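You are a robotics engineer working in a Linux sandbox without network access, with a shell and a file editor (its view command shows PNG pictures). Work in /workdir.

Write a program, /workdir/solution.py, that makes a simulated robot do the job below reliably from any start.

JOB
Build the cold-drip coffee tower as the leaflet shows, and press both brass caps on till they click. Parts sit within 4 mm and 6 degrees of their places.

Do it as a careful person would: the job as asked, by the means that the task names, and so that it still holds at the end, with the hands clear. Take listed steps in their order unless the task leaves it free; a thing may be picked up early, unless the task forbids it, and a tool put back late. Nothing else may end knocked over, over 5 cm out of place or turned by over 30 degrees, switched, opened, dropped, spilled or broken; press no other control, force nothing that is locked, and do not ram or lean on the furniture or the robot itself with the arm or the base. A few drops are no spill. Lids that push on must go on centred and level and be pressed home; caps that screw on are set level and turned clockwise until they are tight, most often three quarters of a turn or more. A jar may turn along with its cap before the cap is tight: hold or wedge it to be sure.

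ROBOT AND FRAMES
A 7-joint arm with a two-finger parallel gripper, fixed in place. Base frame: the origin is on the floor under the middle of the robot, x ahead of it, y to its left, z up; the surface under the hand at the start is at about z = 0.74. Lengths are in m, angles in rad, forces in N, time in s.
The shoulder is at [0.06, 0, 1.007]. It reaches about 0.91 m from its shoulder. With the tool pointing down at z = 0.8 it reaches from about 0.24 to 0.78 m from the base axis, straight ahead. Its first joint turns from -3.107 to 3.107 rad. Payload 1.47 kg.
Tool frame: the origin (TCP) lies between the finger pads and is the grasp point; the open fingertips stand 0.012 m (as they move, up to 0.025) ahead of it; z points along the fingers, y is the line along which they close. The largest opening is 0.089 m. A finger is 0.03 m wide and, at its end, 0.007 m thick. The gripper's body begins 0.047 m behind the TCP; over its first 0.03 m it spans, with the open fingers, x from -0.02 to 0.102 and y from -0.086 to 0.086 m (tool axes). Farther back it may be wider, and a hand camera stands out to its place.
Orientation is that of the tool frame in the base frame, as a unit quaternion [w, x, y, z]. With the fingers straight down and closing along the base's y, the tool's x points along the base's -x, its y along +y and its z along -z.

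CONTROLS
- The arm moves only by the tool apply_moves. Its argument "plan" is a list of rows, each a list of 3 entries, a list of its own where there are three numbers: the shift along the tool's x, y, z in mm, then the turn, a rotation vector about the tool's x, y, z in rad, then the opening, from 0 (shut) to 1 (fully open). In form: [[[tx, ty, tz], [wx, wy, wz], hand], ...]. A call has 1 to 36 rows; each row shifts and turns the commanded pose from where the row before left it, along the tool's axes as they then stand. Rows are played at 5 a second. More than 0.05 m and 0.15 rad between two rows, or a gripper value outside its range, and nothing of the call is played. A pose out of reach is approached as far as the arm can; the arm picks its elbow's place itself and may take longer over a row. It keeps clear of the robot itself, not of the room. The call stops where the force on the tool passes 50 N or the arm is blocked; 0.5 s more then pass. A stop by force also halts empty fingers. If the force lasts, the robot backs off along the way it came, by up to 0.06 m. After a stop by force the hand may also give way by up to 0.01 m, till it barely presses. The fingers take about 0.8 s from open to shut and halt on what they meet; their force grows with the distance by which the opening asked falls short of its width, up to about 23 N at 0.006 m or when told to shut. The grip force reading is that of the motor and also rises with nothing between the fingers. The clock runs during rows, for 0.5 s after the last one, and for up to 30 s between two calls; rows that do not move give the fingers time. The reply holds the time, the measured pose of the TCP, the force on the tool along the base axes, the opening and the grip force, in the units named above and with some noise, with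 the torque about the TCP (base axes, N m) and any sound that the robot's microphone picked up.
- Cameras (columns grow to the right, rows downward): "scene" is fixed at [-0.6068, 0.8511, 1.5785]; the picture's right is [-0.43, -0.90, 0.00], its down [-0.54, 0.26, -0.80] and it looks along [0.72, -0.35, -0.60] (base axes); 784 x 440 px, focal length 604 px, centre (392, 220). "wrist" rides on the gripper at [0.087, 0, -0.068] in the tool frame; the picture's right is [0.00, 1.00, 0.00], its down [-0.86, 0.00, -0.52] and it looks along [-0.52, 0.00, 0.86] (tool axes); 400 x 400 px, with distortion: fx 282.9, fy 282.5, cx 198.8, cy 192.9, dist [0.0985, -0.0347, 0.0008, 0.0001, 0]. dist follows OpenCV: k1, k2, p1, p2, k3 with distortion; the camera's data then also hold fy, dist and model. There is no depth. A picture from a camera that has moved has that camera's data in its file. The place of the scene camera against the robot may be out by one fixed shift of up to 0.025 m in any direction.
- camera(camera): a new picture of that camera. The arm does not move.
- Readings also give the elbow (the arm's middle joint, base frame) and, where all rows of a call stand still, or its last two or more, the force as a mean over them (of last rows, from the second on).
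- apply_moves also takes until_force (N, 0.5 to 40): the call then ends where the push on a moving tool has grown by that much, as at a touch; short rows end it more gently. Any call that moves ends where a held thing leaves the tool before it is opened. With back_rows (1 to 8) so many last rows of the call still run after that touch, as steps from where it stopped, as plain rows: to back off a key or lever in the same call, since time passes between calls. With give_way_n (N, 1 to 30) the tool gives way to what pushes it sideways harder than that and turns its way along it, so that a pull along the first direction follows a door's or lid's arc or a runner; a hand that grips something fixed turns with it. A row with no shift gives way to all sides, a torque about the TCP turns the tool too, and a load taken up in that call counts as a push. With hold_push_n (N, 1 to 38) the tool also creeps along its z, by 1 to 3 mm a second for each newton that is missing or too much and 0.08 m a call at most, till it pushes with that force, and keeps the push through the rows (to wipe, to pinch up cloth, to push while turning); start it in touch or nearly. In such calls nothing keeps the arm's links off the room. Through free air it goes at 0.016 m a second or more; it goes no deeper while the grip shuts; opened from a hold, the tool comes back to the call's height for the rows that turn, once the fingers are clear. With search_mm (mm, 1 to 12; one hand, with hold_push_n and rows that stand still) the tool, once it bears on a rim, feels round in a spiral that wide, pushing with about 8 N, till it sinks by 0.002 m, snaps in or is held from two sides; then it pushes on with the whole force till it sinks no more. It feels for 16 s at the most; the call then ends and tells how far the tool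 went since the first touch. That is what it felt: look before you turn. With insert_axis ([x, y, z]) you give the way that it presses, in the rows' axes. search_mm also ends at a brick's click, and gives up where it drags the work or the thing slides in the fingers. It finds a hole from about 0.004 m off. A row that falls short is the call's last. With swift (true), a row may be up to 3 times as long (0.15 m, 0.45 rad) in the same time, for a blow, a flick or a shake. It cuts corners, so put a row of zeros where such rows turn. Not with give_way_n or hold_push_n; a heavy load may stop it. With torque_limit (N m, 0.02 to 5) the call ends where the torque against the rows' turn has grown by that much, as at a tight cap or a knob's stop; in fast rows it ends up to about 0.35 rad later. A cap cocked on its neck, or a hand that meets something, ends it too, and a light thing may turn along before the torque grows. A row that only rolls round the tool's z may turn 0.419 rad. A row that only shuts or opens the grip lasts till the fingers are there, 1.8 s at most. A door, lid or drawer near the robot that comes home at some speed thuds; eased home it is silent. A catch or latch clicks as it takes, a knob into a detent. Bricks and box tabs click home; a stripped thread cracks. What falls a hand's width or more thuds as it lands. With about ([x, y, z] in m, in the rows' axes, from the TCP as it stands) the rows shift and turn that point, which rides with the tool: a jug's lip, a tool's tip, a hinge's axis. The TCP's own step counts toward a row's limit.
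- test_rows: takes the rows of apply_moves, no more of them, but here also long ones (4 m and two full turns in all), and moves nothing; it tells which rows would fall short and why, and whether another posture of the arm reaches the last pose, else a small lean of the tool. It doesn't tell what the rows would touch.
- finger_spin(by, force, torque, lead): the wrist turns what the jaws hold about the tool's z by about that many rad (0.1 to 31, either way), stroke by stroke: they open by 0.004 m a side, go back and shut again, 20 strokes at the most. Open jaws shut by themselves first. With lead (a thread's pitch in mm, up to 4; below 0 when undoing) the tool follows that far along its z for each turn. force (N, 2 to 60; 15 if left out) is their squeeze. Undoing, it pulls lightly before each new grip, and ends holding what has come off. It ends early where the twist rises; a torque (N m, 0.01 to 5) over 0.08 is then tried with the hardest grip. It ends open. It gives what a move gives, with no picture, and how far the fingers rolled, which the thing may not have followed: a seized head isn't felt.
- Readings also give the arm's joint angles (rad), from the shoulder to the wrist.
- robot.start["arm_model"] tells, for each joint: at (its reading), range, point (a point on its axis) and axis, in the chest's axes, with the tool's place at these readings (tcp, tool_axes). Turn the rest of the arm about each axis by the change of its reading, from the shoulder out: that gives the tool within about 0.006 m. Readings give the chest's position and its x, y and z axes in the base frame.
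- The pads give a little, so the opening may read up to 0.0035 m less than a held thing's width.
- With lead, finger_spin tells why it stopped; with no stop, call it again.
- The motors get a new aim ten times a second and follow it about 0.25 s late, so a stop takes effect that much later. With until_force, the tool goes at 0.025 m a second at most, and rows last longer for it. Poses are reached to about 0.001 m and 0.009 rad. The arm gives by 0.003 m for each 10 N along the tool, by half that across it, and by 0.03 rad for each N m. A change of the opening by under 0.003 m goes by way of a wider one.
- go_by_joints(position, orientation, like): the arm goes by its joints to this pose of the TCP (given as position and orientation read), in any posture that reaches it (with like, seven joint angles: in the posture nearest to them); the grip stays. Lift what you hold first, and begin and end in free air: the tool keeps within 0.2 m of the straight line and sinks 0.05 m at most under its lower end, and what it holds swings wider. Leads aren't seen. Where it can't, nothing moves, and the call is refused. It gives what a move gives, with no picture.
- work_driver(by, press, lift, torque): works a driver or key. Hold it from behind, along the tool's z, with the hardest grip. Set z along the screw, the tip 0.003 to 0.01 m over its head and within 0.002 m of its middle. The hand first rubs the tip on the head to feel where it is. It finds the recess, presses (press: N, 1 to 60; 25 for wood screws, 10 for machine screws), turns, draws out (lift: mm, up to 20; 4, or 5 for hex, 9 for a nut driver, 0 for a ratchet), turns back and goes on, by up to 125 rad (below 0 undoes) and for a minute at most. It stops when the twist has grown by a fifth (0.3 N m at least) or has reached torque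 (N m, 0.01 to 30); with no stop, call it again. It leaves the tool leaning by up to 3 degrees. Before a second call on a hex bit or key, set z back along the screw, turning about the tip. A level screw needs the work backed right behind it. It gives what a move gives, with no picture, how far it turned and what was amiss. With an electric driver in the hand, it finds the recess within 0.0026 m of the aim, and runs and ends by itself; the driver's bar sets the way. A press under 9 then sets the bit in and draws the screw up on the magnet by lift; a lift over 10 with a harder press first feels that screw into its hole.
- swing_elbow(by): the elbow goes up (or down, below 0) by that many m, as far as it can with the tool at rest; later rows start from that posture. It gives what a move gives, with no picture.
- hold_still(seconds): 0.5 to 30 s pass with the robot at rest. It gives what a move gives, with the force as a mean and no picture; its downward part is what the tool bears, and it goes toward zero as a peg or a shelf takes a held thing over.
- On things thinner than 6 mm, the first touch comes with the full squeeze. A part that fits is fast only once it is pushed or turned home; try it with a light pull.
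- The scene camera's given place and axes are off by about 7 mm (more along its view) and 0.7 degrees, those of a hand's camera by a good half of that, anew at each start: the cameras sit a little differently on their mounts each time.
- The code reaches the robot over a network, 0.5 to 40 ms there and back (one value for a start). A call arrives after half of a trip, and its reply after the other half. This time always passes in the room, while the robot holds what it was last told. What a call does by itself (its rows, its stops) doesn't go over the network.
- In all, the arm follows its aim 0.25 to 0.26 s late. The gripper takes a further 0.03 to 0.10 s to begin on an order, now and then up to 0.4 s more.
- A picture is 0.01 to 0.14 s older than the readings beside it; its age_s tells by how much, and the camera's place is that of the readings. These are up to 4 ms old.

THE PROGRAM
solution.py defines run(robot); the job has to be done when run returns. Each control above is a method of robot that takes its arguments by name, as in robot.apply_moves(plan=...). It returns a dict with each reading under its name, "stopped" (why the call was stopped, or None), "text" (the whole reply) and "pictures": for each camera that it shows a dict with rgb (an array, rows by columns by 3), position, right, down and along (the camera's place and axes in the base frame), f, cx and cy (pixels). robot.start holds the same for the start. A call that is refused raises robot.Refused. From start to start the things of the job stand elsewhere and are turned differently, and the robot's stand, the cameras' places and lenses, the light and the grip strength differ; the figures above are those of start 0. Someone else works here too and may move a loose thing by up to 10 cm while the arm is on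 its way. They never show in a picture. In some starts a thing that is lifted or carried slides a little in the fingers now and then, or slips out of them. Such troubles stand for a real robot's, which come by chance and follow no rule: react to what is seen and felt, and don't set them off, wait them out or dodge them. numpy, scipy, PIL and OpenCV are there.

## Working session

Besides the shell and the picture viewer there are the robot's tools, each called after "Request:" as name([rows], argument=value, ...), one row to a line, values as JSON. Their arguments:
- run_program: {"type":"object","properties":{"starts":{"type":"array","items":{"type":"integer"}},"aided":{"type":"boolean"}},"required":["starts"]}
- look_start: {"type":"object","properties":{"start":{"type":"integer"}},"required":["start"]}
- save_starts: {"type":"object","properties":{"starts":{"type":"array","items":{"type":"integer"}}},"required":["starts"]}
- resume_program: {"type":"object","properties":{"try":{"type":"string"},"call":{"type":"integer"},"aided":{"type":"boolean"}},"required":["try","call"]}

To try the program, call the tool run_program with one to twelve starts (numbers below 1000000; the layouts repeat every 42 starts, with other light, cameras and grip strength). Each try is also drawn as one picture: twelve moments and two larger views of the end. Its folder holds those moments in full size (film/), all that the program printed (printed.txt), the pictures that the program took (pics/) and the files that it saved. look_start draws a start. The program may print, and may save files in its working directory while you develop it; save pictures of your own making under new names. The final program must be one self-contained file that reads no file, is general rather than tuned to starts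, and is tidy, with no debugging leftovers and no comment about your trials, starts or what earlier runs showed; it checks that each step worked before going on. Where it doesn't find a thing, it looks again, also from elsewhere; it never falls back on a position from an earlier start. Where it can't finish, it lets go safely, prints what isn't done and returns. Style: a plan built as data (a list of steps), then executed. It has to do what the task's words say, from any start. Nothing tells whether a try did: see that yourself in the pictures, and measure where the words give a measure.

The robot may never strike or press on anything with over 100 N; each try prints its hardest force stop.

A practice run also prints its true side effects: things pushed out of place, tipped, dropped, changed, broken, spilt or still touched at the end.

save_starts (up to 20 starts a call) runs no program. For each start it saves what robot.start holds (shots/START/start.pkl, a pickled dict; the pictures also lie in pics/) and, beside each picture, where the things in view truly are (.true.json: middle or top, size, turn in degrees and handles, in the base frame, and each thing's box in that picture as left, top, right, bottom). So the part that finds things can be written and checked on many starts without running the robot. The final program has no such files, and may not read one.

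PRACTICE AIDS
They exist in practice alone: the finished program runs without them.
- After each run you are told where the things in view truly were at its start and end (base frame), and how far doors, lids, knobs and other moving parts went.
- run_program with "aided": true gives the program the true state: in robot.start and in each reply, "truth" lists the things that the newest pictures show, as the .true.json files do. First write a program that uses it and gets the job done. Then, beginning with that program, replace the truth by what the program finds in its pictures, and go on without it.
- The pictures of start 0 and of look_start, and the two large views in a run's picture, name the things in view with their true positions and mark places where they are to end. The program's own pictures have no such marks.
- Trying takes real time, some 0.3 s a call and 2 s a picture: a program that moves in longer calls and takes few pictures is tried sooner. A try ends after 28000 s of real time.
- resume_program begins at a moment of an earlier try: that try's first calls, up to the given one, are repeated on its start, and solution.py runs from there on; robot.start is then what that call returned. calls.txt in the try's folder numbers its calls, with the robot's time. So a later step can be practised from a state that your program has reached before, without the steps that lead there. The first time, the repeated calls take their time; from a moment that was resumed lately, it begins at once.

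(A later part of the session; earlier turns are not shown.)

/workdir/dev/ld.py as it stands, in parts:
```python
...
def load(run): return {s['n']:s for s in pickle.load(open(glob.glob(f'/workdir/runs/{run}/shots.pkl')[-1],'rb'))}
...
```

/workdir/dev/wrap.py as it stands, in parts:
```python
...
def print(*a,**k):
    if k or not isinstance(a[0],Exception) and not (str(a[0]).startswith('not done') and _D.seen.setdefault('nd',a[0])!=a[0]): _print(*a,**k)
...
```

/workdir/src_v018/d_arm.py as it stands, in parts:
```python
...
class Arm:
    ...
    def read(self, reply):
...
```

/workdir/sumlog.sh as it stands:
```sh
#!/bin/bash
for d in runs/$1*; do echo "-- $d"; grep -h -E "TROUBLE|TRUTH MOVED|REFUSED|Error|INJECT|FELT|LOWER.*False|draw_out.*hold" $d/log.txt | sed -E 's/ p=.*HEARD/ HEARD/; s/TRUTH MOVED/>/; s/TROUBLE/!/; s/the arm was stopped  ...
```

```bash
cd /workdir; ./sumlog.sh 019 14; grep -n -A400 "== fit brass cap" runs/019_start1012/log.txt | grep -v "fit follow_tower" | grep -E "==|TAKE|LEAD|TROUBLE|TRUTH|HELD|LOWER|SEATED|REFUSED|UNTW" | head -60 | cut -c1-200
```

```text
-- runs/019_start1012
450 ! REAL SLIP
495 ! the brass cap is not where it was
540 LOWER brass cap False [-0.7  0.4 12.5]
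550 LOWER brass cap False [ 0.3  0.7 12.4]
554 REFUSED go_by_joints it found no way there; nothing moved
-- runs/019_start1016
76 ! the pale shelf is not where it was
149 #62 > brass cap to [545 516 750] tilt 0
152 ! the brass cap is not where it was
-- runs/019_start1022
463 ! there is no free way for the arm
564 ! the dripper can't be seated as it is held
-- runs/019_start1023
340 ! the mesh filter is not on its seat
-- runs/019_start1024
304 #157 > drip ring to [424 365 750] tilt 0
307 ! the drip ring is not where it was
-- runs/019_start1025
30 #19 > base to [345 431 765] tilt 0
78 ! the tower is not as it was
136 FELT beaker s=0.75 at [132.7 544.5 780.3] tilt 0.1 dT=[-0.3 -0.5 -0.7] tiltT=0
296 ! REAL SLIP
-- runs/019_start1026
-- runs/019_start1027
437 ! REAL SLIP
366: 406.9 == fit brass cap 1
367- 406.9     TAKE brass cap cost 1.8/0.4 [-2.1  0.  29.4] [ 0.  -8.6] lean 0.15 w 34 spare 225 yaw 0.0
382- 423.5     HELD brass cap moved [ 0.  -0.  -0.5] [-0.  -0.2 -0. ] s=0.70/0.57 tilt 0.2 dT=[-0.4 -0.7 -0. ] tiltT=0
388- 429.9     LOWER brass cap True [0.  1.1 1.2]
395- 434.8     SEATED brass cap s=0.78 at [340.3 627.7 965.9] tilt 0.0 dT=[-0.7 -0.3 -0.1] tiltT=0 off [-0.5  0.1  0. ]
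396: 434.8 == fit brass cap -1
397- 434.8     TAKE brass cap cost 0.3/0.0 [ 0.   0.  28.5] [0. 0.] lean -0.01 w 34 spare 120 yaw -0.0
411- 450.4 TROUBLE the arm was stopped on its way: stopped in row 14: the held thing left the tool; the commanded pose is now the measured one
422- 466.1     LEAD r=0.25 c=0 brass cap s=0.44 at [373.4 450.6 750.4] tilt 0.6 dT=[ 0.4  0.6 -2.6] tiltT=90
429- 481.3     LEAD r=0.04 c=3 brass cap s=0.49 at [372.8 451.5 756. ] tilt 7.8 dT=[-0.2  1.5  3. ] tiltT=90
430: 481.3 == fit brass cap -1
431- 481.3     TAKE brass cap cost 3.4/3.0 [-9.   0.  28.5] [0. 0.] lean -0.00 w 34 spare 201 yaw 0.5
436- 495.9 TROUBLE the brass cap is not where it was
447- 511.6     LEAD r=0.04 c=4 brass cap s=0.46 at [373.  451.6 754.4] tilt 1.4 dT=[-0.   1.6  1.4] tiltT=90
448: 511.6 == fit brass cap -1
449- 511.6     TAKE brass cap cost 3.7/3.4 [-11.1   0.   29.4] [ 0.  -8.6] lean 0.13 w 34 spare 214 yaw 0.5
464- 535.9     HELD brass cap moved [-0.1  0.   1.9] [0.  0.8 0. ] s=0.38/0.59 tilt 0.5 dT=[ 0.3 -0.2  0.3] tiltT=93
470- 540.6     LOWER brass cap False [-0.7  0.4 12.5]
474- 545.1     HELD brass cap moved [-0.1 -0.   2. ] [ 0.   0.8 -0. ] s=0.36/0.59 tilt 0.2 dT=[ 0.1 -0.3  0.1] tiltT=92
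480- 550.0     LOWER brass cap False [ 0.3  0.7 12.4]
483- 554.0 REFUSED go_by_joints it found no way there; nothing moved
486- 557.9 REFUSED go_by_joints it found no way there; nothing moved
489- 561.7 REFUSED go_by_joints it found no way there; nothing moved
492- 565.6 REFUSED go_by_joints it found no way there; nothing moved
495- 569.4 REFUSED go_by_joints it found no way there; nothing moved
498- 573.0 REFUSED go_by_joints it found no way there; nothing moved
501- 577.0 REFUSED go_by_joints it found no way there; nothing moved
504- 580.7 REFUSED go_by_joints it found no way there; nothing moved
507- 584.5 REFUSED go_by_joints it found no way there; nothing moved
510- 588.4 REFUSED go_by_joints it found no way there; nothing moved
513- 592.2 REFUSED go_by_joints it found no way there; nothing moved
516- 595.9 REFUSED go_by_joints it found no way there; nothing moved
519- 599.7 REFUSED go_by_joints it found no way there; nothing moved
522- 603.7 REFUSED go_by_joints it found no way there; nothing moved
525- 607.7 REFUSED go_by_joints it found no way there; nothing moved
528- 611.7 REFUSED go_by_joints it found no way there; nothing moved
531- 615.8 REFUSED go_by_joints it found no way there; nothing moved
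534- 619.5 REFUSED go_by_joints it found no way there; nothing moved
537- 623.5 REFUSED go_by_joints it found no way there; nothing moved
540- 627.5 REFUSED go_by_joints it found no way there; nothing moved
542- 629.7 REFUSED go_by_joints it found no way there; nothing moved
544- 632.0 REFUSED go_by_joints it found no way there; nothing moved
546- 634.2 REFUSED go_by_joints it found no way there; nothing moved
```

```bash
cd /workdir; sed -n 405,486p runs/019_start1012/log.txt | cut -c1-210
```

```text
 443.2     fit sight brass cap moved [ 0. -0.  0.] [-0. -0.  0.] s=0.88/1.64 tilt 0.0 dT=[-0.2 -0.2 -0.1] tiltT=0
 443.2     fit sight brass cap moved [0.8 1.  0. ] [ 0. -0.  0.] s=0.25/1.30 tilt 180.0 dT=[ 0.5  0.9 -0.1] tiltT=0
 444.2 #251 pick<fit<attempt n=2 p=[289.8 279.6 769.9] err=[ 0.7 -0.2 -0.4] 0.3d F=[-0.3 -0.7 -0.4] w=34.0/34 {'until_force': 4}   
 445.5 #252 pick<fit<attempt n=2 p=[289.8 279.6 770. ] err=[ 0.7 -0.2 -0.3] 0.3d F=[ 0.1 -0.   0. ] w=22.0/0    
 446.8 #253 pick<fit<attempt n=4 p=[288.9 278.8 805. ] err=[-0.2 -1.  -0.3] 0.3d F=[-0.2  0.2 -0.7] w=22.0/0    
 450.4 #254 go_over<travel<seat_held n=20 p=[ 270.1  452.6 1039.9] err=[  44.6 -110.9   23.8] 7.0d F=[-0.5 -2.  -1.2] w=0.1/0  stopped in row 14: the held thing left the tool  HEARD thud
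 450.4 TROUBLE the arm was stopped on its way: stopped in row 14: the held thing left the tool; the commanded pose is now the measured one
 453.0 #256 rise<recover<attempt n=5 p=[ 272.2  452.6 1080.3] err=[ 0.4  0.3 -0.7] 0.2d F=[ 0.9 -0.5  0.8] w=0.1/0    
 454.7 #257 recover<attempt<build n=2 p=[ 272.3  452.5 1080.2] err=[ 0.4  0.1 -0.6] 0.1d F=[-0.   0.1 -0.1] w=88.9/89    
 454.7 #258 look take_stock<recover<attempt
 455.4 #259 rise<take_stock<recover n=1 p=[ 272.3  452.5 1080.2] err=[ 0.4  0.1 -0.6] 0.1d F=[-0.   0.4  0.3] w=88.9/89    
 458.6 #260 go_over<travel<look_from_above n=13 p=[ 345.5  432.4 1086. ] err=[-0.4 -0.9  0.1] 0.2d F=[-0.1  0.  -0. ] w=88.9/89    
 458.6 #261 look look_from_above<look_about<take_stock
 462.3 #262 go_over<travel<look_from_above n=16 p=[ 257.8  426.7 1085.4] err=[-0.5  0.3 -0.5] 0.2d F=[-0.3 -0.2 -0.1] w=88.9/89    
 462.3 #263 look look_from_above<look_about<take_stock
 466.1 #264 go_over<travel<look_from_above n=16 p=[ 207.9  496.1 1085.4] err=[-0.5  1.1 -0.5] 0.2d F=[ 0.1  0.1 -0. ] w=88.9/89    
 466.1 #265 look look_from_above<look_about<take_stock
 466.1     LEAD r=0.25 c=0 brass cap s=0.44 at [373.4 450.6 750.4] tilt 0.6 dT=[ 0.4  0.6 -2.6] tiltT=90
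 473.7 #266 go_over<travel<look_from_above n=5 p=[ 318.   503.4 1086.7] err=[-0.1  0.   0.8] 0.3d F=[ 0.1 -0.1  0.1] w=88.9/89    
 473.7 #267 look look_from_above<look_about<follow_up
 477.5 #268 go_over<travel<look_from_above n=16 p=[ 355.1  426.7 1085.5] err=[-0.6 -0.6 -0.4] 0.3d F=[ 0.  -0.3  0.1] w=88.9/89    
 477.5 #269 look look_from_above<look_about<follow_up
 481.3 #270 go_over<travel<look_from_above n=16 p=[ 444.   419.5 1086.2] err=[0.8 0.2 0.3] 0.2d F=[-0.1 -0.3  0.4] w=88.9/89    
 481.3 #271 look look_from_above<look_about<follow_up
 481.3     LEAD r=0.04 c=3 brass cap s=0.49 at [372.8 451.5 756. ] tilt 7.8 dT=[-0.2  1.5  3. ] tiltT=90
 481.3 == fit brass cap -1
 481.3     TAKE brass cap cost 3.4/3.0 [-9.   0.  28.5] [0. 0.] lean -0.00 w 34 spare 201 yaw 0.5
 495.9 #272 go_over<travel<pick n=22 p=[368.5 443.4 830. ] err=[-0.8  0.6 -0.8] 0.2d F=[ 0.2  0.4 -0.2] w=88.9/89    
 495.9 #273 look pick<fit<attempt
 495.9     fit sight brass cap moved [ 0.2  1.4 -0. ] [0. 0. 0.] s=0.24/0.36 tilt 7.8 dT=[-0.   2.9  3. ] tiltT=90
 495.9     fit sight brass cap moved [ 0.2 -0.4 -0. ] [ 0. -0.  0.] s=0.14/0.32 tilt 172.2 dT=[-0.   1.1  3. ] tiltT=90
 495.9 TROUBLE the brass cap is not where it was
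 498.4 #275 rise<recover<attempt n=5 p=[369.6 443.1 870.9] err=[ 1.1 -0.4  0.7] 0.2d F=[-0.4  0.2  0. ] w=88.9/89    
 499.4 #276 recover<attempt<build n=2 p=[369.3 443.1 870.5] err=[ 0.5 -0.3  0.1] 0.0d F=[ 0.2  0.  -0.4] w=88.9/89    
 499.4 #277 look take_stock<recover<attempt
 501.3 #278 rise<take_stock<recover n=7 p=[368.9 442.6 941. ] err=[ 0.1 -0.8  1. ] 0.1d F=[-0.6  0.6  0. ] w=88.9/89    
 504.1 #279 go_over<travel<look_from_above n=11 p=[ 311.7  495.1 1086.6] err=[-1.5 -1.2  0.7] 0.5d F=[-0.4  0.   0.3] w=88.9/89    
 504.1 #280 look look_from_above<look_about<take_stock
 507.8 #281 go_over<travel<look_from_above n=16 p=[ 350.6  420.7 1085.5] err=[-0.2  0.5 -0.4] 0.2d F=[ 0.1 -0.3 -0.1] w=88.9/89    
 507.8 #282 look look_from_above<look_about<take_stock
 511.6 #283 go_over<travel<look_from_above n=16 p=[ 438.1  412.2 1085.4] err=[-0.2 -0.  -0.5] 0.2d F=[ 0.2  0.1 -0.1] w=88.9/89    
 511.6 #284 look look_from_above<look_about<take_stock
 511.6     LEAD r=0.04 c=4 brass cap s=0.46 at [373.  451.6 754.4] tilt 1.4 dT=[-0.   1.6  1.4] tiltT=90
 511.6 == fit brass cap -1
 511.6     TAKE brass cap cost 3.7/3.4 [-11.1   0.   29.4] [ 0.  -8.6] lean 0.13 w 34 spare 214 yaw 0.5
 522.7 #285 go_over<travel<pick n=20 p=[372.3 441.3 831.1] err=[1.1 0.2 0.5] 0.4d F=[ 0.4  0.2 -0.5] w=88.9/89    
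 522.7 #286 look pick<fit<attempt
 522.7     fit sight brass cap moved [ 0.4  0.3 -0. ] [-0.  0. -0.] s=0.46/0.36 tilt 1.4 dT=[0.4 1.9 1.4] tiltT=90
 522.7     fit sight brass cap moved [-1.   0.2 -0. ] [-0.  0. -0.] s=0.17/0.35 tilt 178.6 dT=[-1.   1.8  1.4] tiltT=90
 524.3 #287 pick<fit<attempt n=2 p=[372.3 441.3 831.2] err=[0.8 0.1 0.5] 0.3d F=[ 0.1 -0.  -0.1] w=34.4/34    
 527.2 #288 pick<fit<attempt n=12 p=[371.6 441.  779.8] err=[-0.  -0.5  0.2] 0.4d F=[ 0.4  1.  -0.5] w=34.4/34 {'until_force': 4}   
 527.2 #289 look pick<fit<attempt
 527.2     fit sight brass cap moved [ 0.1  0.  -0. ] [ 0.  0. -0.] s=0.47/0.61 tilt 1.4 dT=[0.5 2.  1.4] tiltT=90
 527.2     fit sight brass cap moved [ 0.2  0.1 -0. ] [ 0.  0. -0.] s=0.04/0.53 tilt 178.6 dT=[0.6 2.1 1.4] tiltT=90
 528.4 #290 pick<fit<attempt n=3 p=[371.8 441.5 775.4] err=[ 0.1 -0.3 -0. ] 0.2d F=[-0.3 -0.4 -0.3] w=34.4/34 {'until_force': 4}   
 529.7 #291 pick<fit<attempt n=2 p=[371.8 441.4 775.4] err=[ 0.1 -0.4 -0. ] 0.2d F=[0.1 0.1 0. ] w=21.7/0    
 531.1 #292 pick<fit<attempt n=4 p=[372.2 440.9 810.4] err=[ 0.5 -0.9 -0. ] 0.3d F=[ 0.4 -0.7  0.1] w=21.7/0    
 535.9 #293 go_over<travel<seat_held n=20 p=[ 217.6  556.4 1016.1] err=[ 2.1 -1.2 -0.7] 0.4d F=[-0.1  0.2 -0.5] w=21.7/0    
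 535.9 #294 look seat_held<fit<attempt
 535.9     HELD brass cap moved [-0.1  0.   1.9] [0.  0.8 0. ] s=0.38/0.59 tilt 0.5 dT=[ 0.3 -0.2  0.3] tiltT=93
 535.9     fit follow_tower base moved [ 0.7  0.  -0. ] [-0.   0.  -0.1] s=0.76/0.40 tilt 0.0 dT=[ 0.9 -0.5  0.4] tiltT=0
 537.6 #295 lower<seat_held<fit n=2 p=[ 217.2  557.2 1007.3] err=[ 0.8 -0.7  0.5] 0.1d F=[-1.   0.4  0.1] w=21.7/0 {'until_force': 5}   
 538.5 #296 lower<seat_held<fit n=2 p=[ 216.2  558.4 1004. ] err=[ 0.6 -0.3  0.8] 0.3d F=[ 0.6  1.  -0.6] w=21.7/0 {'until_force': 5}   
 539.4 #297 lower<seat_held<fit n=2 p=[ 215.9  557.6 1001.2] err=[ 0.2 -0.6  1.2] 0.2d F=[0.6 0.7 0.7] w=21.7/0 {'until_force': 5}   
 540.6 #298 lower<seat_held<fit n=12 p=[ 215.7  558.3 1001.3] err=[-0.5 -0.2 23.8] 0.3d F=[-0.9 -0.4  1.5] w=21.7/0 {'until_force': 5} stopped in row 4: TOUCH  
 540.6     LOWER brass cap False [-0.7  0.4 12.5]
 541.9 #299 seat_held<fit<attempt n=4 p=[ 215.6  558.2 1018.8] err=[-0.1  0.  -0.1] 0.3d F=[-0.3  0.9  0.1] w=21.7/0 {'until_force': 10}   
 545.1 #300 go_over<travel<seat_held n=13 p=[ 222.2  552.4 1017.9] err=[ 0.2 -0.6 -1. ] 0.3d F=[-0.2  0.2 -0.8] w=21.7/0    
 545.1 #301 look seat_held<fit<attempt
 545.1     HELD brass cap moved [-0.1 -0.   2. ] [ 0.   0.8 -0. ] s=0.36/0.59 tilt 0.2 dT=[ 0.1 -0.3  0.1] tiltT=92
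 545.1     fit follow_tower base moved [-0.1  0.1  0. ] [0.  0.  0.2] s=0.70/0.96 tilt 0.0 dT=[ 0.8 -0.4  0.4] tiltT=0
 547.0 #302 lower<seat_held<fit n=3 p=[ 222.3  553.1 1006.7] err=[ 0.3  0.2 -0.1] 0.2d F=[-0.2 -0.1 -1.1] w=21.7/0 {'until_force': 5}   
 547.9 #303 lower<seat_held<fit n=2 p=[ 221.9  552.3 1004. ] err=[ 0.2 -0.5  0.1] 0.2d F=[0.3 0.3 0.7] w=21.7/0 {'until_force': 5}   
 548.8 #304 lower<seat_held<fit n=2 p=[ 221.9  553.7 1001.3] err=[0.2 0.3 0.7] 0.3d F=[ 0.6 -0.2  0. ] w=21.7/0 {'until_force': 5}   
 550.0 #305 lower<seat_held<fit n=12 p=[ 222.3  553.6 1001.2] err=[ 0.5  1.  23.1] 0.7d F=[-1.1  0.   0.6] w=21.7/0 {'until_force': 5} stopped in row 4: TOUCH  
 550.0     LOWER brass cap False [ 0.3  0.7 12.4]
 551.4 #306 seat_held<fit<attempt n=4 p=[ 222.   552.4 1019.1] err=[ 0.3 -1.   0.2] 0.2d F=[-0.2  0.5 -0.4] w=21.7/0 {'until_force': 10}   
 554.0 #307 go_over<travel<seat_held n=10 p=[ 180.5  403.3 1202.5] err=[2.6 0.2 2.5] 0.3d F=[ 0.1 -0.9 -0.3] w=21.7/0    
 554.0 REFUSED go_by_joints it found no way there; nothing moved
 556.5 #310 rise<recover<attempt n=5 p=[ 179.2  402.4 1240.3] err=[-1.5 -0.8 -2.1] 0.0d F=[ 0.2 -0.5  0.2] w=21.7/0    
 557.9 #311 go_over<travel<set_down n=4 p=[ 178.4  402.8 1198. ] err=[-1.7  0.3 -2. ] 0.2d F=[-0.2  0.5 -0.5] w=21.7/0    
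 557.9 REFUSED go_by_joints it found no way there; nothing moved
```

```bash
cd /workdir; cat dev/ld.py dev/at.py dev/tat.py; python dev/at.py 019_start1012:466:373,451:10:30
```

```text
import sys,pickle,time,glob,json,os
exec(''.join(open(f).read() for f in sorted(glob.glob('/workdir/src/*.py'))))
np.set_printoptions(suppress=True,linewidth=200,precision=2)
NAME={'tower base':'base','coffee beaker':'beaker','brass dripper':'dripper'}
def tool_of(r):
    w,x,y,z=r['orientation']; return Pose(np.array(r['position']),Rotation.from_quat([x,y,z,w]).as_matrix())
def load(run): return {s['n']:s for s in pickle.load(open(glob.glob(f'/workdir/runs/{run}/shots.pkl')[-1],'rb'))}
def mount_of(s):
    m=Mount(); m.pose=Pose(*s['mount'][:2]); m.zoom=s['mount'][2]; return m
def view_of(s,m=None): return View(s['pictures']['wrist'],tool_of(s['last']),s['last']['opening'],m or mount_of(s))
def things_of(s): return [Thing(n,Pose(p,R)) for n,p,R,h in s['things']]
def draw(s,things=None,scale=1,crop=None,m=None):
    v=view_of(s,m); im=cv2.resize(s['pictures']['wrist']['rgb'][...,::-1].copy(),None,fx=scale,fy=scale,interpolation=cv2.INTER_CUBIC)
    for t in things or []:
        e=match_edges(v,t,things,1.5)
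        for p,g in zip(v.project(e.points),e.gaps): cv2.circle(im,tuple(((p+.5)*scale-.5).round().astype(int).tolist()),1 if scale>2 else 0,(0,255,0) if abs(g)<.8 else (0,0,255),-1)
    if crop is not None:
        c,h=crop; c=(v.project(c)*scale).astype(int); h=int(h*scale); im=np.pad(im,((h,h),(h,h),(0,0))); c=np.clip(c,0,int(400*scale)); im=im[c[1]:c[1]+2*h,c[0]:c[0]+2*h].copy()
    cv2.putText(im,str(s['n']),(3,13),0,.45,(0,0,255),1); return im
def sheet(ims,cols,out='/workdir/v/a.png'):
    ims=list(ims)
    while len(ims)%cols: ims.append(ims[0]*0)
    cv2.imwrite(out,np.vstack([np.hstack(ims[k:k+cols]) for k in range(0,len(ims),cols)]))
exec(open('/workdir/dev/ld.py').read())
# at.py run:t:x,y[:count[:half]] ...  -> crops of the first looks after time t
ims=[]
for a in sys.argv[1:]:
    run,t,c,*r=a.split(':'); S=load(run); c=np.r_[np.array(list(map(float,c.split(','))))/1000,.76][:3]; h=int(r[1]) if r[1:] else 70
    for s in [s for s in S.values() if s['last']['time']>=float(t)][:int(r[0]) if r else 3]:
        ims.append(draw(s,[x for x in things_of(s) if not x.is_upright and x.name in PARTS],130/h,(c,h))[:259,:259])
sheet(ims,6)
# tat.py run:t:count:x,y:name[:radius]  -> leads from the looks after time t, and what could be done
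exec(open('/workdir/dev/ld.py').read())
def bench_at(run,t,count):
    L=list(load(run).values()); f=[s for s in L if s['step']][0]; m=mount_of(f); old=[view_of(s,m) for s in L if not s['step']]
    A=[s for s in L if s['last']['time']>=float(t)][:int(count)]; th=things_of(f); b=Bench(th[0]); b.loose=[x for x in th if x.name in PARTS]; b.mark_ground(); b.first_parts=b.loose; b.first_views=old[1:9]
    b.mat_tint=log_tint(old,th[0].pose.outward(np.vstack([circle(r,0,40) for r in (.115,.13,.145)])))
    th=things_of(A[-1]); b.base=th[0]; b.fixtures=[x for x in th[1:] if x.name not in PARTS]; b.loose=[x for x in th if x.name in PARTS]
    for st in PLAN:
        for x in b.loose[:]:
            if x.name==st.part and length(x.pose.p-b.drawn_place(st).p)<.006: b.fitted[st]=x; b.loose.remove(x)
    return b,[view_of(s,m) for s in A],A
def desc(t,V): return f"{t.name} s={t.score:.2f}/{outline_match(V,[t],b.things)[1]:.1f} {(t.middle*1000).round()} tilt {np.degrees(t.pose.tilt):.0f}"
for a in sys.argv[1:]:
    run,t,count,c,name,*r=a.split(':'); b,V,A=bench_at(run,t,count); c=np.r_[np.array(list(map(float,c.split(','))))/1000,TABLE]; t0=time.time()
    b.missing=lambda:[name]; L=b.leads(V,V,c,float(r[0]) if r else .04); print(a,round(time.time()-t0),'|',' | '.join(desc(x,V) for x in L[:2]))
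    if L:
        p=L[0]; b.loose.append(p); v=b.vessel_of(p); tk=best_take(b.room(p),p) if p.is_upright else b.turning(p); h=b.hindrance(p)
        print('   vessel',v and v.name,'take',round(tk.cost,1),tk.tool and round(lean_of(tk.tool),2),'hindrance',h and h.part.name)
        if v: b.loose.remove(p); tk=b.turning(v,partial(b.parking_at,tilt=POUR)); print('   pour',tk.cost,tk.tool and (lean_of(tk.tool),lean_of(b.parking_at(v,tk.grip,POUR)[1])),round(time.time()-t0))
```

View /workdir/v/a.png

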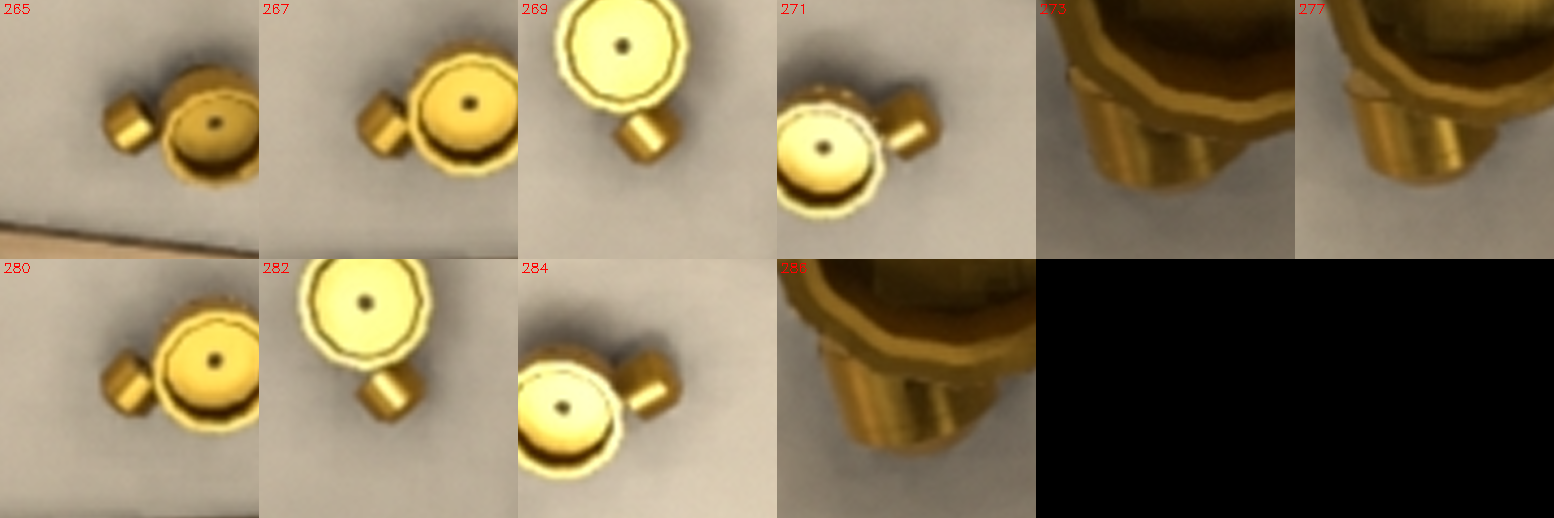

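```bash
cd /workdir; export OMP_NUM_THREADS=1 OPENBLAS_NUM_THREADS=1; cat dev/tcand.py; python - <<'E'
exec(open('/workdir/dev/ld.py').read())
S=load('019_start1012')
for n in (271,286,301):
    s=S[n]; print([ {k:v for k,v in x.items() if k!='box'} for x in s['truth'] if x['name']=='brass cap'], s['last']['joint angles'])
E
grep -h -E "UNTWIST|REFUSED go" runs/01[5-9]*/log.txt | cut -c1-150 | uniq -f1 | head -40; sed -n '305,309p' runs/019_start1012/calls.txt | cut -c1-400
```

```text
exec(open('dev/ld.py').read())
run,name=sys.argv[1:3]; ns=list(map(int,sys.argv[3].split(','))); c=np.r_[np.array(list(map(float,sys.argv[4].split(','))))/1000,TABLE]
S=load(run); V=[view_of(S[n]) for n in ns]; T=things_of(S[ns[-1]]); T=[t for t in T if t.name!=name or length((t.middle-c)[:2])>.04]
V0=[view_of(s,mount_of(S[ns[-1]])) for s in list(S.values())[:9]]
mt=log_tint(V0,T[0].pose.outward(np.vstack([circle(r,0,40) for r in (.115,.13,.145)])))
U=find_upright(V,name,c,.04,mt,T); F=find_fallen(V,V[-3:],name,c,.04,mt,T); b=Bench(T[0]); b.loose=T[1:]
F.sort(key=lambda t:-t.score); seen=[]; ims=[]
for k,t in [('U',U[0])]+[('F',t) for t in F]:
    if k=='F' and any(abs(t.pose.tilt-x)<.05 for x in seen): continue
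    if k=='F': seen.append(t.pose.tilt)
    print(k,t.middle*1000,round(np.degrees(t.pose.tilt)),'outline %.2f rated %.2f'%(outline_match(V,[t],T)[0],t.score),'weighed %.2f'%b.weigh(t).score)
    if len(seen)<3: ims+=[draw(S[n],[t],4,(t.middle,30)) for n in ns]
    if len(seen)>3: break
sheet(ims,len(ns))
[{'name': 'brass cap', 'centre': [0.373, 0.45, 0.753], 'size': [0.022, 0.022, 0.017], 'yaw': 6.0, 'tilt': 90, 'foot_top_z': [0.739, 0.767]}, {'name': 'brass cap', 'centre': [0.341, 0.628, 0.966], 'size': [0.022, 0.022, 0.017], 'yaw': -156.0, 'tilt': 0, 'foot_top_z': [0.958, 0.975]}] [0.457, 0.363, 0.525, 1.281, -0.23, 1.534, 1.401]
[{'name': 'brass cap', 'centre': [0.373, 0.45, 0.753], 'size': [0.022, 0.022, 0.017], 'yaw': 6.0, 'tilt': 90, 'foot_top_z': [0.739, 0.767]}, {'name': 'brass cap', 'centre': [0.341, 0.628, 0.966], 'size': [0.022, 0.022, 0.017], 'yaw': -156.0, 'tilt': 0, 'foot_top_z': [0.958, 0.975]}] [-0.059, 0.67, 1.101, 2.011, -0.775, 0.813, 0.037]
[{'name': 'brass cap', 'centre': [0.226, 0.563, 0.995], 'size': [0.022, 0.022, 0.017], 'yaw': -14.0, 'tilt': 92, 'foot_top_z': [0.981, 1.009]}, {'name': 'brass cap', 'centre': [0.341, 0.628, 0.966], 'size': [0.022, 0.022, 0.017], 'yaw': -156.0, 'tilt': 0, 'foot_top_z': [0.958, 0.975]}] [0.305, 0.503, 1.243, 1.628, -0.541, 1.234, 0.421]
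  99.3 UNTWIST [11.5 -1.7  0.4 17.3  0.1 15.8  0. ] [ 210.7  390.9 1140.5] None
 611.1 UNTWIST [13.2 -1.6  0.3 17.1  0.1 15.9 -0. ] [ 152.1  411.7 1141.9] None
 934.7 UNTWIST [13.8 -1.7 -0.2 17.2  0.  15.8  0. ] [ 147.3  412.4 1139.9] None
1063.7 UNTWIST [11.8 -1.8  0.4 17.4  0.  15.8  0. ] [ 201.8  395.  1138.9] None
1176.3 UNTWIST [12.8 -1.1  0.4 14.8  0.1 17.7 -0.1] [ 162.9  405.3 1200.1] None
 235.5 UNTWIST [10.8 -1.8  0.4 17.4  0.1 15.7 -0.1] [ 242.3  378.7 1136.6] None
 386.2 UNTWIST [ 9.2 -1.7  1.8 17.2  0.3 15.9 -0.3] [ 245.2  377.5 1141.1] None
 358.8 UNTWIST [ 6.7 -1.8  2.  17.3  0.3 15.8 -0.2] [ 320.   329.4 1140.7] None
 105.0 UNTWIST [ 7.  -1.7  0.2 17.2  0.1 15.9 -0.1] [ 374.7  276.8 1140.9] None
 295.3 UNTWIST [ 9.6 -1.1 -0.1 14.8  0.  17.6  0. ] [ 303.6  341.3 1200.2] None
 346.7 UNTWIST [ 8.6 -1.   0.5 14.7  0.1 17.7 -0.1] [ 318.9  331.7 1199.9] None
 648.2 UNTWIST [14.9 -1.7  0.6 17.2  0.1 15.9 -0.1] [  66.7  419.4 1141.1] None
 973.4 UNTWIST [14.9 -1.7  0.5 17.2  0.2 15.9 -0.2] [  66.7  419.6 1140.1] None
1085.8 UNTWIST [ 6.5 -1.7  0.9 17.3  0.1 15.8 -0.1] [ 365.8  288.  1139.4] None
1542.5 UNTWIST [15.  -1.7  0.5 17.3  0.1 15.8 -0.1] [  67.5  420.2 1139.3] None
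1766.1 UNTWIST [13.9 -1.6  0.5 17.2  0.1 15.9 -0.1] [ 108.9  417.9 1139.6] None
1887.6 UNTWIST [14.9 -1.7  0.5 17.3  0.1 15.8 -0.1] [  67.4  420.1 1139.6] None
1984.1 UNTWIST [ 6.7 -1.7  0.7 17.2  0.1 15.9 -0.1] [ 365.9  287.5 1140.3] None
2413.3 UNTWIST [16.3 -1.7  0.5 17.2  0.1 15.9 -0.1] [  11.4  417.2 1140. ] None
3318.4 UNTWIST [16.4 -1.7  0.4 17.2  0.1 15.9 -0.2] [  12.6  416.8 1140.6] None
3577.9 UNTWIST [16.4 -1.8  0.4 17.4  0.1 15.8 -0.1] [  10.7  416.2 1139.1] None
 363.8 UNTWIST [10.8 -1.7  0.1 17.2 -0.1 15.9  0. ] [ 255.7  371.6 1142. ] None
1075.2 UNTWIST [ 9.6 -1.7 -1.6 17.3 -0.3 15.8  0.2] [ 358.7  299.  1138.6] None
1440.3 UNTWIST [ 7.1 -1.7  0.3 17.3  0.1 15.8 -0. ] [ 370.   283.1 1138.8] None
1758.8 UNTWIST [15.1 -1.1  1.2 14.9  0.1 17.6 -0.1] [  32.1  418.  1196.8] None
2247.3 UNTWIST [ 8.5 -1.  -0.5 14.7 -0.  17.7  0.1] [ 354.2  299.5 1202.4] None
 103.8 UNTWIST [12.1 -1.7  0.5 17.3  0.1 15.8 -0. ] [ 185.8  399.9 1139.2] None
 243.7 UNTWIST [15.9 -1.7  0.5 17.3  0.1 15.8 -0.1] [  27.1  417.9 1140.3] None
 535.0 UNTWIST [15.9 -1.7  0.5 17.2  0.1 15.9 -0.1] [  27.2  419.6 1140.6] None
 715.6 UNTWIST [17.6 -1.6  0.4 17.2  0.1 15.9 -0.1] [ -40.9  408.4 1140.8] None
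 874.5 UNTWIST [16.1 -1.7  0.4 17.2 -0.  15.8  0. ] [  27.6  419.6 1140. ] None
1033.7 UNTWIST [17.6 -1.7  0.5 17.3  0.1 15.8 -0.1] [ -42.   407.1 1138.6] None
1196.5 UNTWIST [16.  -1.8  0.4 17.3  0.1 15.8 -0. ] [  26.7  418.  1140.4] None
 696.6 UNTWIST [ 6.7 -1.7 -1.1 17.3 -0.2 15.9  0.2] [ 419.3  214.9 1138. ] None
 848.8 UNTWIST [ 9.8 -1.7 -0.3 17.2 -0.1 15.8  0.1] [ 306.8  339.7 1142. ] None
1476.0 UNTWIST [10.  -1.7  0.1 17.3 -0.1 15.8  0. ] [ 282.7  355.7 1139.9] None
1770.9 UNTWIST [12.4 -1.8  0.9 17.3  0.2 15.8 -0.2] [ 154.2  408.6 1140.1] None
2336.9 UNTWIST [ 7.8 -1.7  0.2 17.2  0.  15.8 -0. ] [ 352.2  302.3 1140.4] None
2527.3 UNTWIST [16.  -1.6  0.4 17.1  0.1 15.9 -0.1] [  26.  419. 1143.] None
4354.8 UNTWIST [14.4 -1.7  0.3 17.2  0.1 15.9 -0.1] [ 101.4  418.  1141.1] None
305 550.0 s apply_moves
306 551.4 s apply_moves
307 554.0 s apply_moves
308 555.0 s hold_still
309 556.5 s apply_moves
```

```bash
cd /workdir; export OMP_NUM_THREADS=1 OPENBLAS_NUM_THREADS=1; python dev/tcand.py 019_start1012 'brass cap' 258,261,263,265,267,269,271 373,451;  python dev/tcand.py 019_start1012 'brass cap' 277,280,282,284 373,451
```

```text
U [372.98 451.02 750.61] 0 outline 0.43 rated 0.43 weighed 0.43
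F [372.63 451.55 755.67] 11 outline 0.50 rated 0.50 weighed 0.50
F [372.65 451.56 757.71] 0 outline 0.43 rated 0.43 weighed 0.43
F [371.98 452.15 757.91] 54 outline 0.42 rated 0.42 weighed 0.33
F [371.96 452.02 756.87] 48 outline 0.41 rated 0.41 weighed 0.33
U [373.04 451.04 750.9 ] 0 outline 0.41 rated 0.41 weighed 0.41
F [372.27 452.18 754.81] 48 outline 0.46 rated 0.46 weighed 0.37
F [373.08 451.79 754.77] 16 outline 0.46 rated 0.46 weighed 0.46
F [373.4  450.42 752.41] 90 outline 0.44 rated 0.44 weighed 0.44
F [373.35 451.33 756.88] 3 outline 0.44 rated 0.44 weighed 0.44
```

View /workdir/v/a.png

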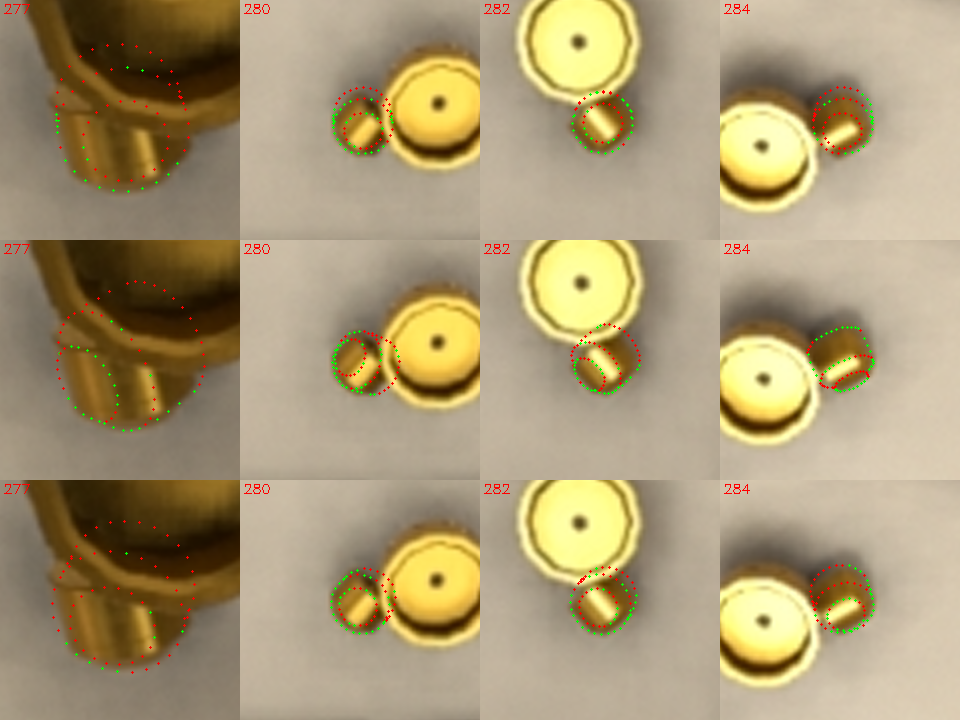

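```bash
cd /workdir; grep -n -B8 -A3 "no free way" runs/019_start1022/log.txt | cut -c1-200; grep -n -B3 -A3 "can't be seated" runs/019_start1022/log.txt | cut -c1-200; grep -E "TAKE dripper|dripper s=" runs/019_start1022/log.txt | cut -c1-200;  grep -n -B12 -A1 "not on its seat" runs/019_start1023/log.txt | cut -c1-200; grep -n -B5 "pale shelf is not" runs/019_start1016/log.txt | cut -c1-200; grep -E "pale shelf s=" runs/019_start1016/log.txt | cut -c1-200
```

```text
400- 457.1 #247 pick<fit<attempt n=2 p=[414.9 575.1 826.6] err=[ 0.4 -0.6 -0.1] 0.1d F=[-0.  -0.2  0.2] w=33.9/34    
401- 460.0 #248 pick<fit<attempt n=12 p=[413.3 576.1 775.1] err=[-0.3 -0.   0.3] 0.1d F=[ 0.6 -0.3 -0.2] w=33.9/34 {'until_force': 4}   
402- 460.0 #249 look pick<fit<attempt
403- 460.0     fit sight brass cap moved [-0.2 -0.1  0. ] [-0. -0.  0.] s=0.85/1.61 tilt 0.0 dT=[-0.6  0.3 -0.1] tiltT=0
404- 460.0     fit sight brass cap moved [ 0.3  0.1 -0. ] [-0.  0. -0.] s=0.22/1.32 tilt 180.0 dT=[-0.1  0.5 -0.1] tiltT=0
405- 461.2 #250 pick<fit<attempt n=3 p=[413.2 575.6 770.3] err=[-0.4 -0.4 -0.3] 0.2d F=[-0.5 -0.3 -0.4] w=33.9/34 {'until_force': 4}   
406- 462.5 #251 pick<fit<attempt n=2 p=[412.7 575.8 770.3] err=[-0.9 -0.2 -0.3] 0.2d F=[0.1 0.1 0. ] w=21.7/0    
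407- 463.8 #252 pick<fit<attempt n=4 p=[413.7 575.6 804.6] err=[ 0.1 -0.4 -1. ] 0.2d F=[-0.1  0.5 -0.5] w=21.7/0    
408: 463.8 TROUBLE there is no free way for the arm
409- 467.1 #254 rise<recover<attempt n=5 p=[412.4 574.6 845.5] err=[-1.3 -1.   0.9] 0.2d F=[ 0.7 -0.2 -0.9] w=21.7/0    
410- 472.8 #255 go_over<travel<set_down n=21 p=[363.2 335.4 804.4] err=[-0.8  1.5 -0.1] 0.4d F=[ 0.4  0.2 -0.7] w=21.7/0    
411- 476.1 #256 set_down<recover<attempt n=16 p=[362.2 334.6 770.2] err=[-1.8  0.7 11.9] 0.4d F=[0.  0.2 0.1] w=21.7/0 {'until_force': 3} stopped in row 14: TOUCH  
481- 561.4 #302 pick<fit<attempt n=2 p=[640.9 522.4 789. ] err=[-0.1 -0.2 -1.3] 0.3d F=[ 0.   1.4 -0.4] w=52.8/54 {'until_force': 4}   
482- 563.0 #303 pick<fit<attempt n=2 p=[641.1 522.5 788.6] err=[ 0.1 -0.1 -1.7] 0.2d F=[0.  0.1 0.1] w=41.4/0    
483- 564.3 #304 pick<fit<attempt n=4 p=[640.4 523.2 825.3] err=[-0.6  0.6 -0. ] 0.2d F=[-0.1 -0.7 -0.6] w=41.4/0    
484: 564.3 TROUBLE the dripper can't be seated as it is held
485- 566.9 #306 rise<recover<attempt n=5 p=[639.4 522.7 864.6] err=[-1.1 -0.5 -0.3] 0.2d F=[ 0.1  0.1 -1.1] w=41.4/0    
486- 570.9 #307 go_over<travel<set_down n=16 p=[344.1 327.1 829.9] err=[-0.3 -1.2 -1.7] 0.2d F=[-0.1  0.2 -1. ] w=41.4/0    
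487- 574.6 #308 set_down<recover<attempt n=18 p=[346.2 327.7 790.4] err=[ 1.8 -0.6 12.8] 0.2d F=[ 0.9  0.  -1.1] w=41.4/0 {'until_force': 3} stopped in row 16: TOUCH  
  58.5     dripper s=0.72 at [644.5 527.6 758.3] tilt 1.3 dT=[-0.5  0.6  0.3] tiltT=0
 551.2     TAKE dripper cost 5.7/2.1 [-5.5  0.  49.9] [  0.  -25.8] lean 0.43 w 54 spare 37 yaw 0.1
 592.8     LEAD r=0.04 c=4 dripper s=0.79 at [350.1 332.6 759. ] tilt 0.5 dT=[ 0.1 -0.4 -1. ] tiltT=0
 615.9     TAKE dripper cost 0.6/0.0 [ 0.   0.  46.7] [0. 0.] lean -0.00 w 54 spare 197 yaw 0.0
 643.7     near dripper s=0.72 at [302.3 497.8 955.4] tilt 0.0 dT=[ 0.3 -0.2  0.4] tiltT=0 off [0.1 0.3 0. ]
 643.7     near dripper s=0.75 at [302.3 497.6 955.4] tilt 0.8 dT=[ 0.3 -0.4  0.4] tiltT=0 off [ 0.  -0.2  0. ]
 643.7     SEATED dripper s=0.72 at [302.3 497.8 955.4] tilt 0.0 dT=[ 0.3 -0.2  0.4] tiltT=0 off [-1.2 -0.3  0. ]
264- 332.7 #170 lower<seat_held<fit n=22 p=[375.  539.  917.6] err=[-1.6  0.2 10.9] 0.2d F=[ 0.6  0.3 -0.3] w=13.0/0 {'until_force': 5} stopped in row 20: TOUCH  
265- 332.7     LOWER mesh filter True [-0.7  0.3  0.5]
266- 333.8 #171 let_go<fit<attempt n=2 p=[374.9 538.6 917.3] err=[-1.4 -0.2 -0.3] 0.2d F=[-0.   0.2 -0.3] w=16.5/16    
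267- 335.6 #172 rise<let_go<fit n=6 p=[375.5 538.6 973.5] err=[-0.8 -0.2  0.9] 0.4d F=[-0.3  0.9  0.2] w=16.5/16    
268- 337.1 #173 let_go<fit<attempt n=2 p=[375.1 538.7 973.4] err=[-1.  -0.   0.5] 0.2d F=[-0.1  0.   0. ] w=88.5/89    
269- 337.1 #174 look check_seat<fit<attempt
270- 337.1     near mesh filter s=0.41 at [378.7 543.6 885.4] tilt 0.0 dT=[1.7 1.6 0.4] tiltT=0 off [ 1.   2.1 -0. ]
271- 337.1     near mesh filter s=0.65 at [375.6 539.7 885.2] tilt 6.9 dT=[-1.4 -2.3  0.2] tiltT=0 off [-1.  -0.4 -0.1]
272- 340.7 #175 go_over<travel<check_seat n=14 p=[374.9 538.9 992.8] err=[-1.2  0.2 -0.1] 0.2d F=[ 0.2 -0.  -0.2] w=88.5/89    
273- 340.7 #176 look check_seat<fit<attempt
274- 340.7     near mesh filter s=0.36 at [374.7 540.8 885.4] tilt 0.0 dT=[-2.3 -1.2  0.4] tiltT=0 off [-2.9 -0.8  0. ]
275- 340.7     near mesh filter s=0.55 at [377.6 539.5 886.6] tilt 8.2 dT=[ 0.6 -2.5  1.6] tiltT=0 off [-0.2  0.2  1.3]
276: 340.7 TROUBLE the mesh filter is not on its seat
277- 343.4 #178 rise<recover<attempt n=4 p=[ 375.2  538.6 1033.2] err=[ 0.3 -0.2  0.2] 0.2d F=[-0.4 -1.  -0.1] w=88.5/89    
44-  57.1     peg board s=0.65 at [602.6 348.7 752.4] tilt 0.0 
45-  57.1 == fit beaker 0
46-  57.1     TAKE pale shelf cost 8.2/5.7 [ 2.2 -2.2 23.8] [12.   5.8] lean -0.19 w 68 spare 7 yaw -1.8
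47-  76.8 #25 go_over<travel<pick n=32 p=[405.4 690.4 828.3] err=[-0.4  0.9  0.6] 0.2d F=[ 0.   0.  -0.6] w=88.6/89    
48-  76.8 #26 look pick<move_aside<fetch_early
49:  76.8 TROUBLE the pale shelf is not where it was
  57.1     pale shelf s=0.97 at [404.  693.4 755.1] tilt 5.4 dT=[-1.  -0.6  0.1] tiltT=5
  92.1     LEAD r=0.04 c=4 pale shelf s=0.96 at [404.6 693.5 754.4] tilt 5.3 dT=[-0.4 -0.5 -0.6] tiltT=5
 139.7     LEAD r=0.04 c=4 pale shelf s=0.95 at [266.3 373.8 747.1] tilt 0.5 dT=[ 0.3 -0.2  0.1] tiltT=0
 502.0     near pale shelf s=0.88 at [399.6 495.3 951.4] tilt 0.0 dT=[-0.4  0.3  0.4] tiltT=0 off [ 1.1 -0.2  0. ]
 502.0     near pale shelf s=0.82 at [399.5 495.3 951.5] tilt 2.0 dT=[-0.5  0.3  0.5] tiltT=0 off [ 0.8 -0.4  0.1]
 502.0     SEATED pale shelf s=0.88 at [399.6 495.3 951.4] tilt 0.0 dT=[-0.4  0.3  0.4] tiltT=0 off [ 1.3 -0.1  0. ]
```

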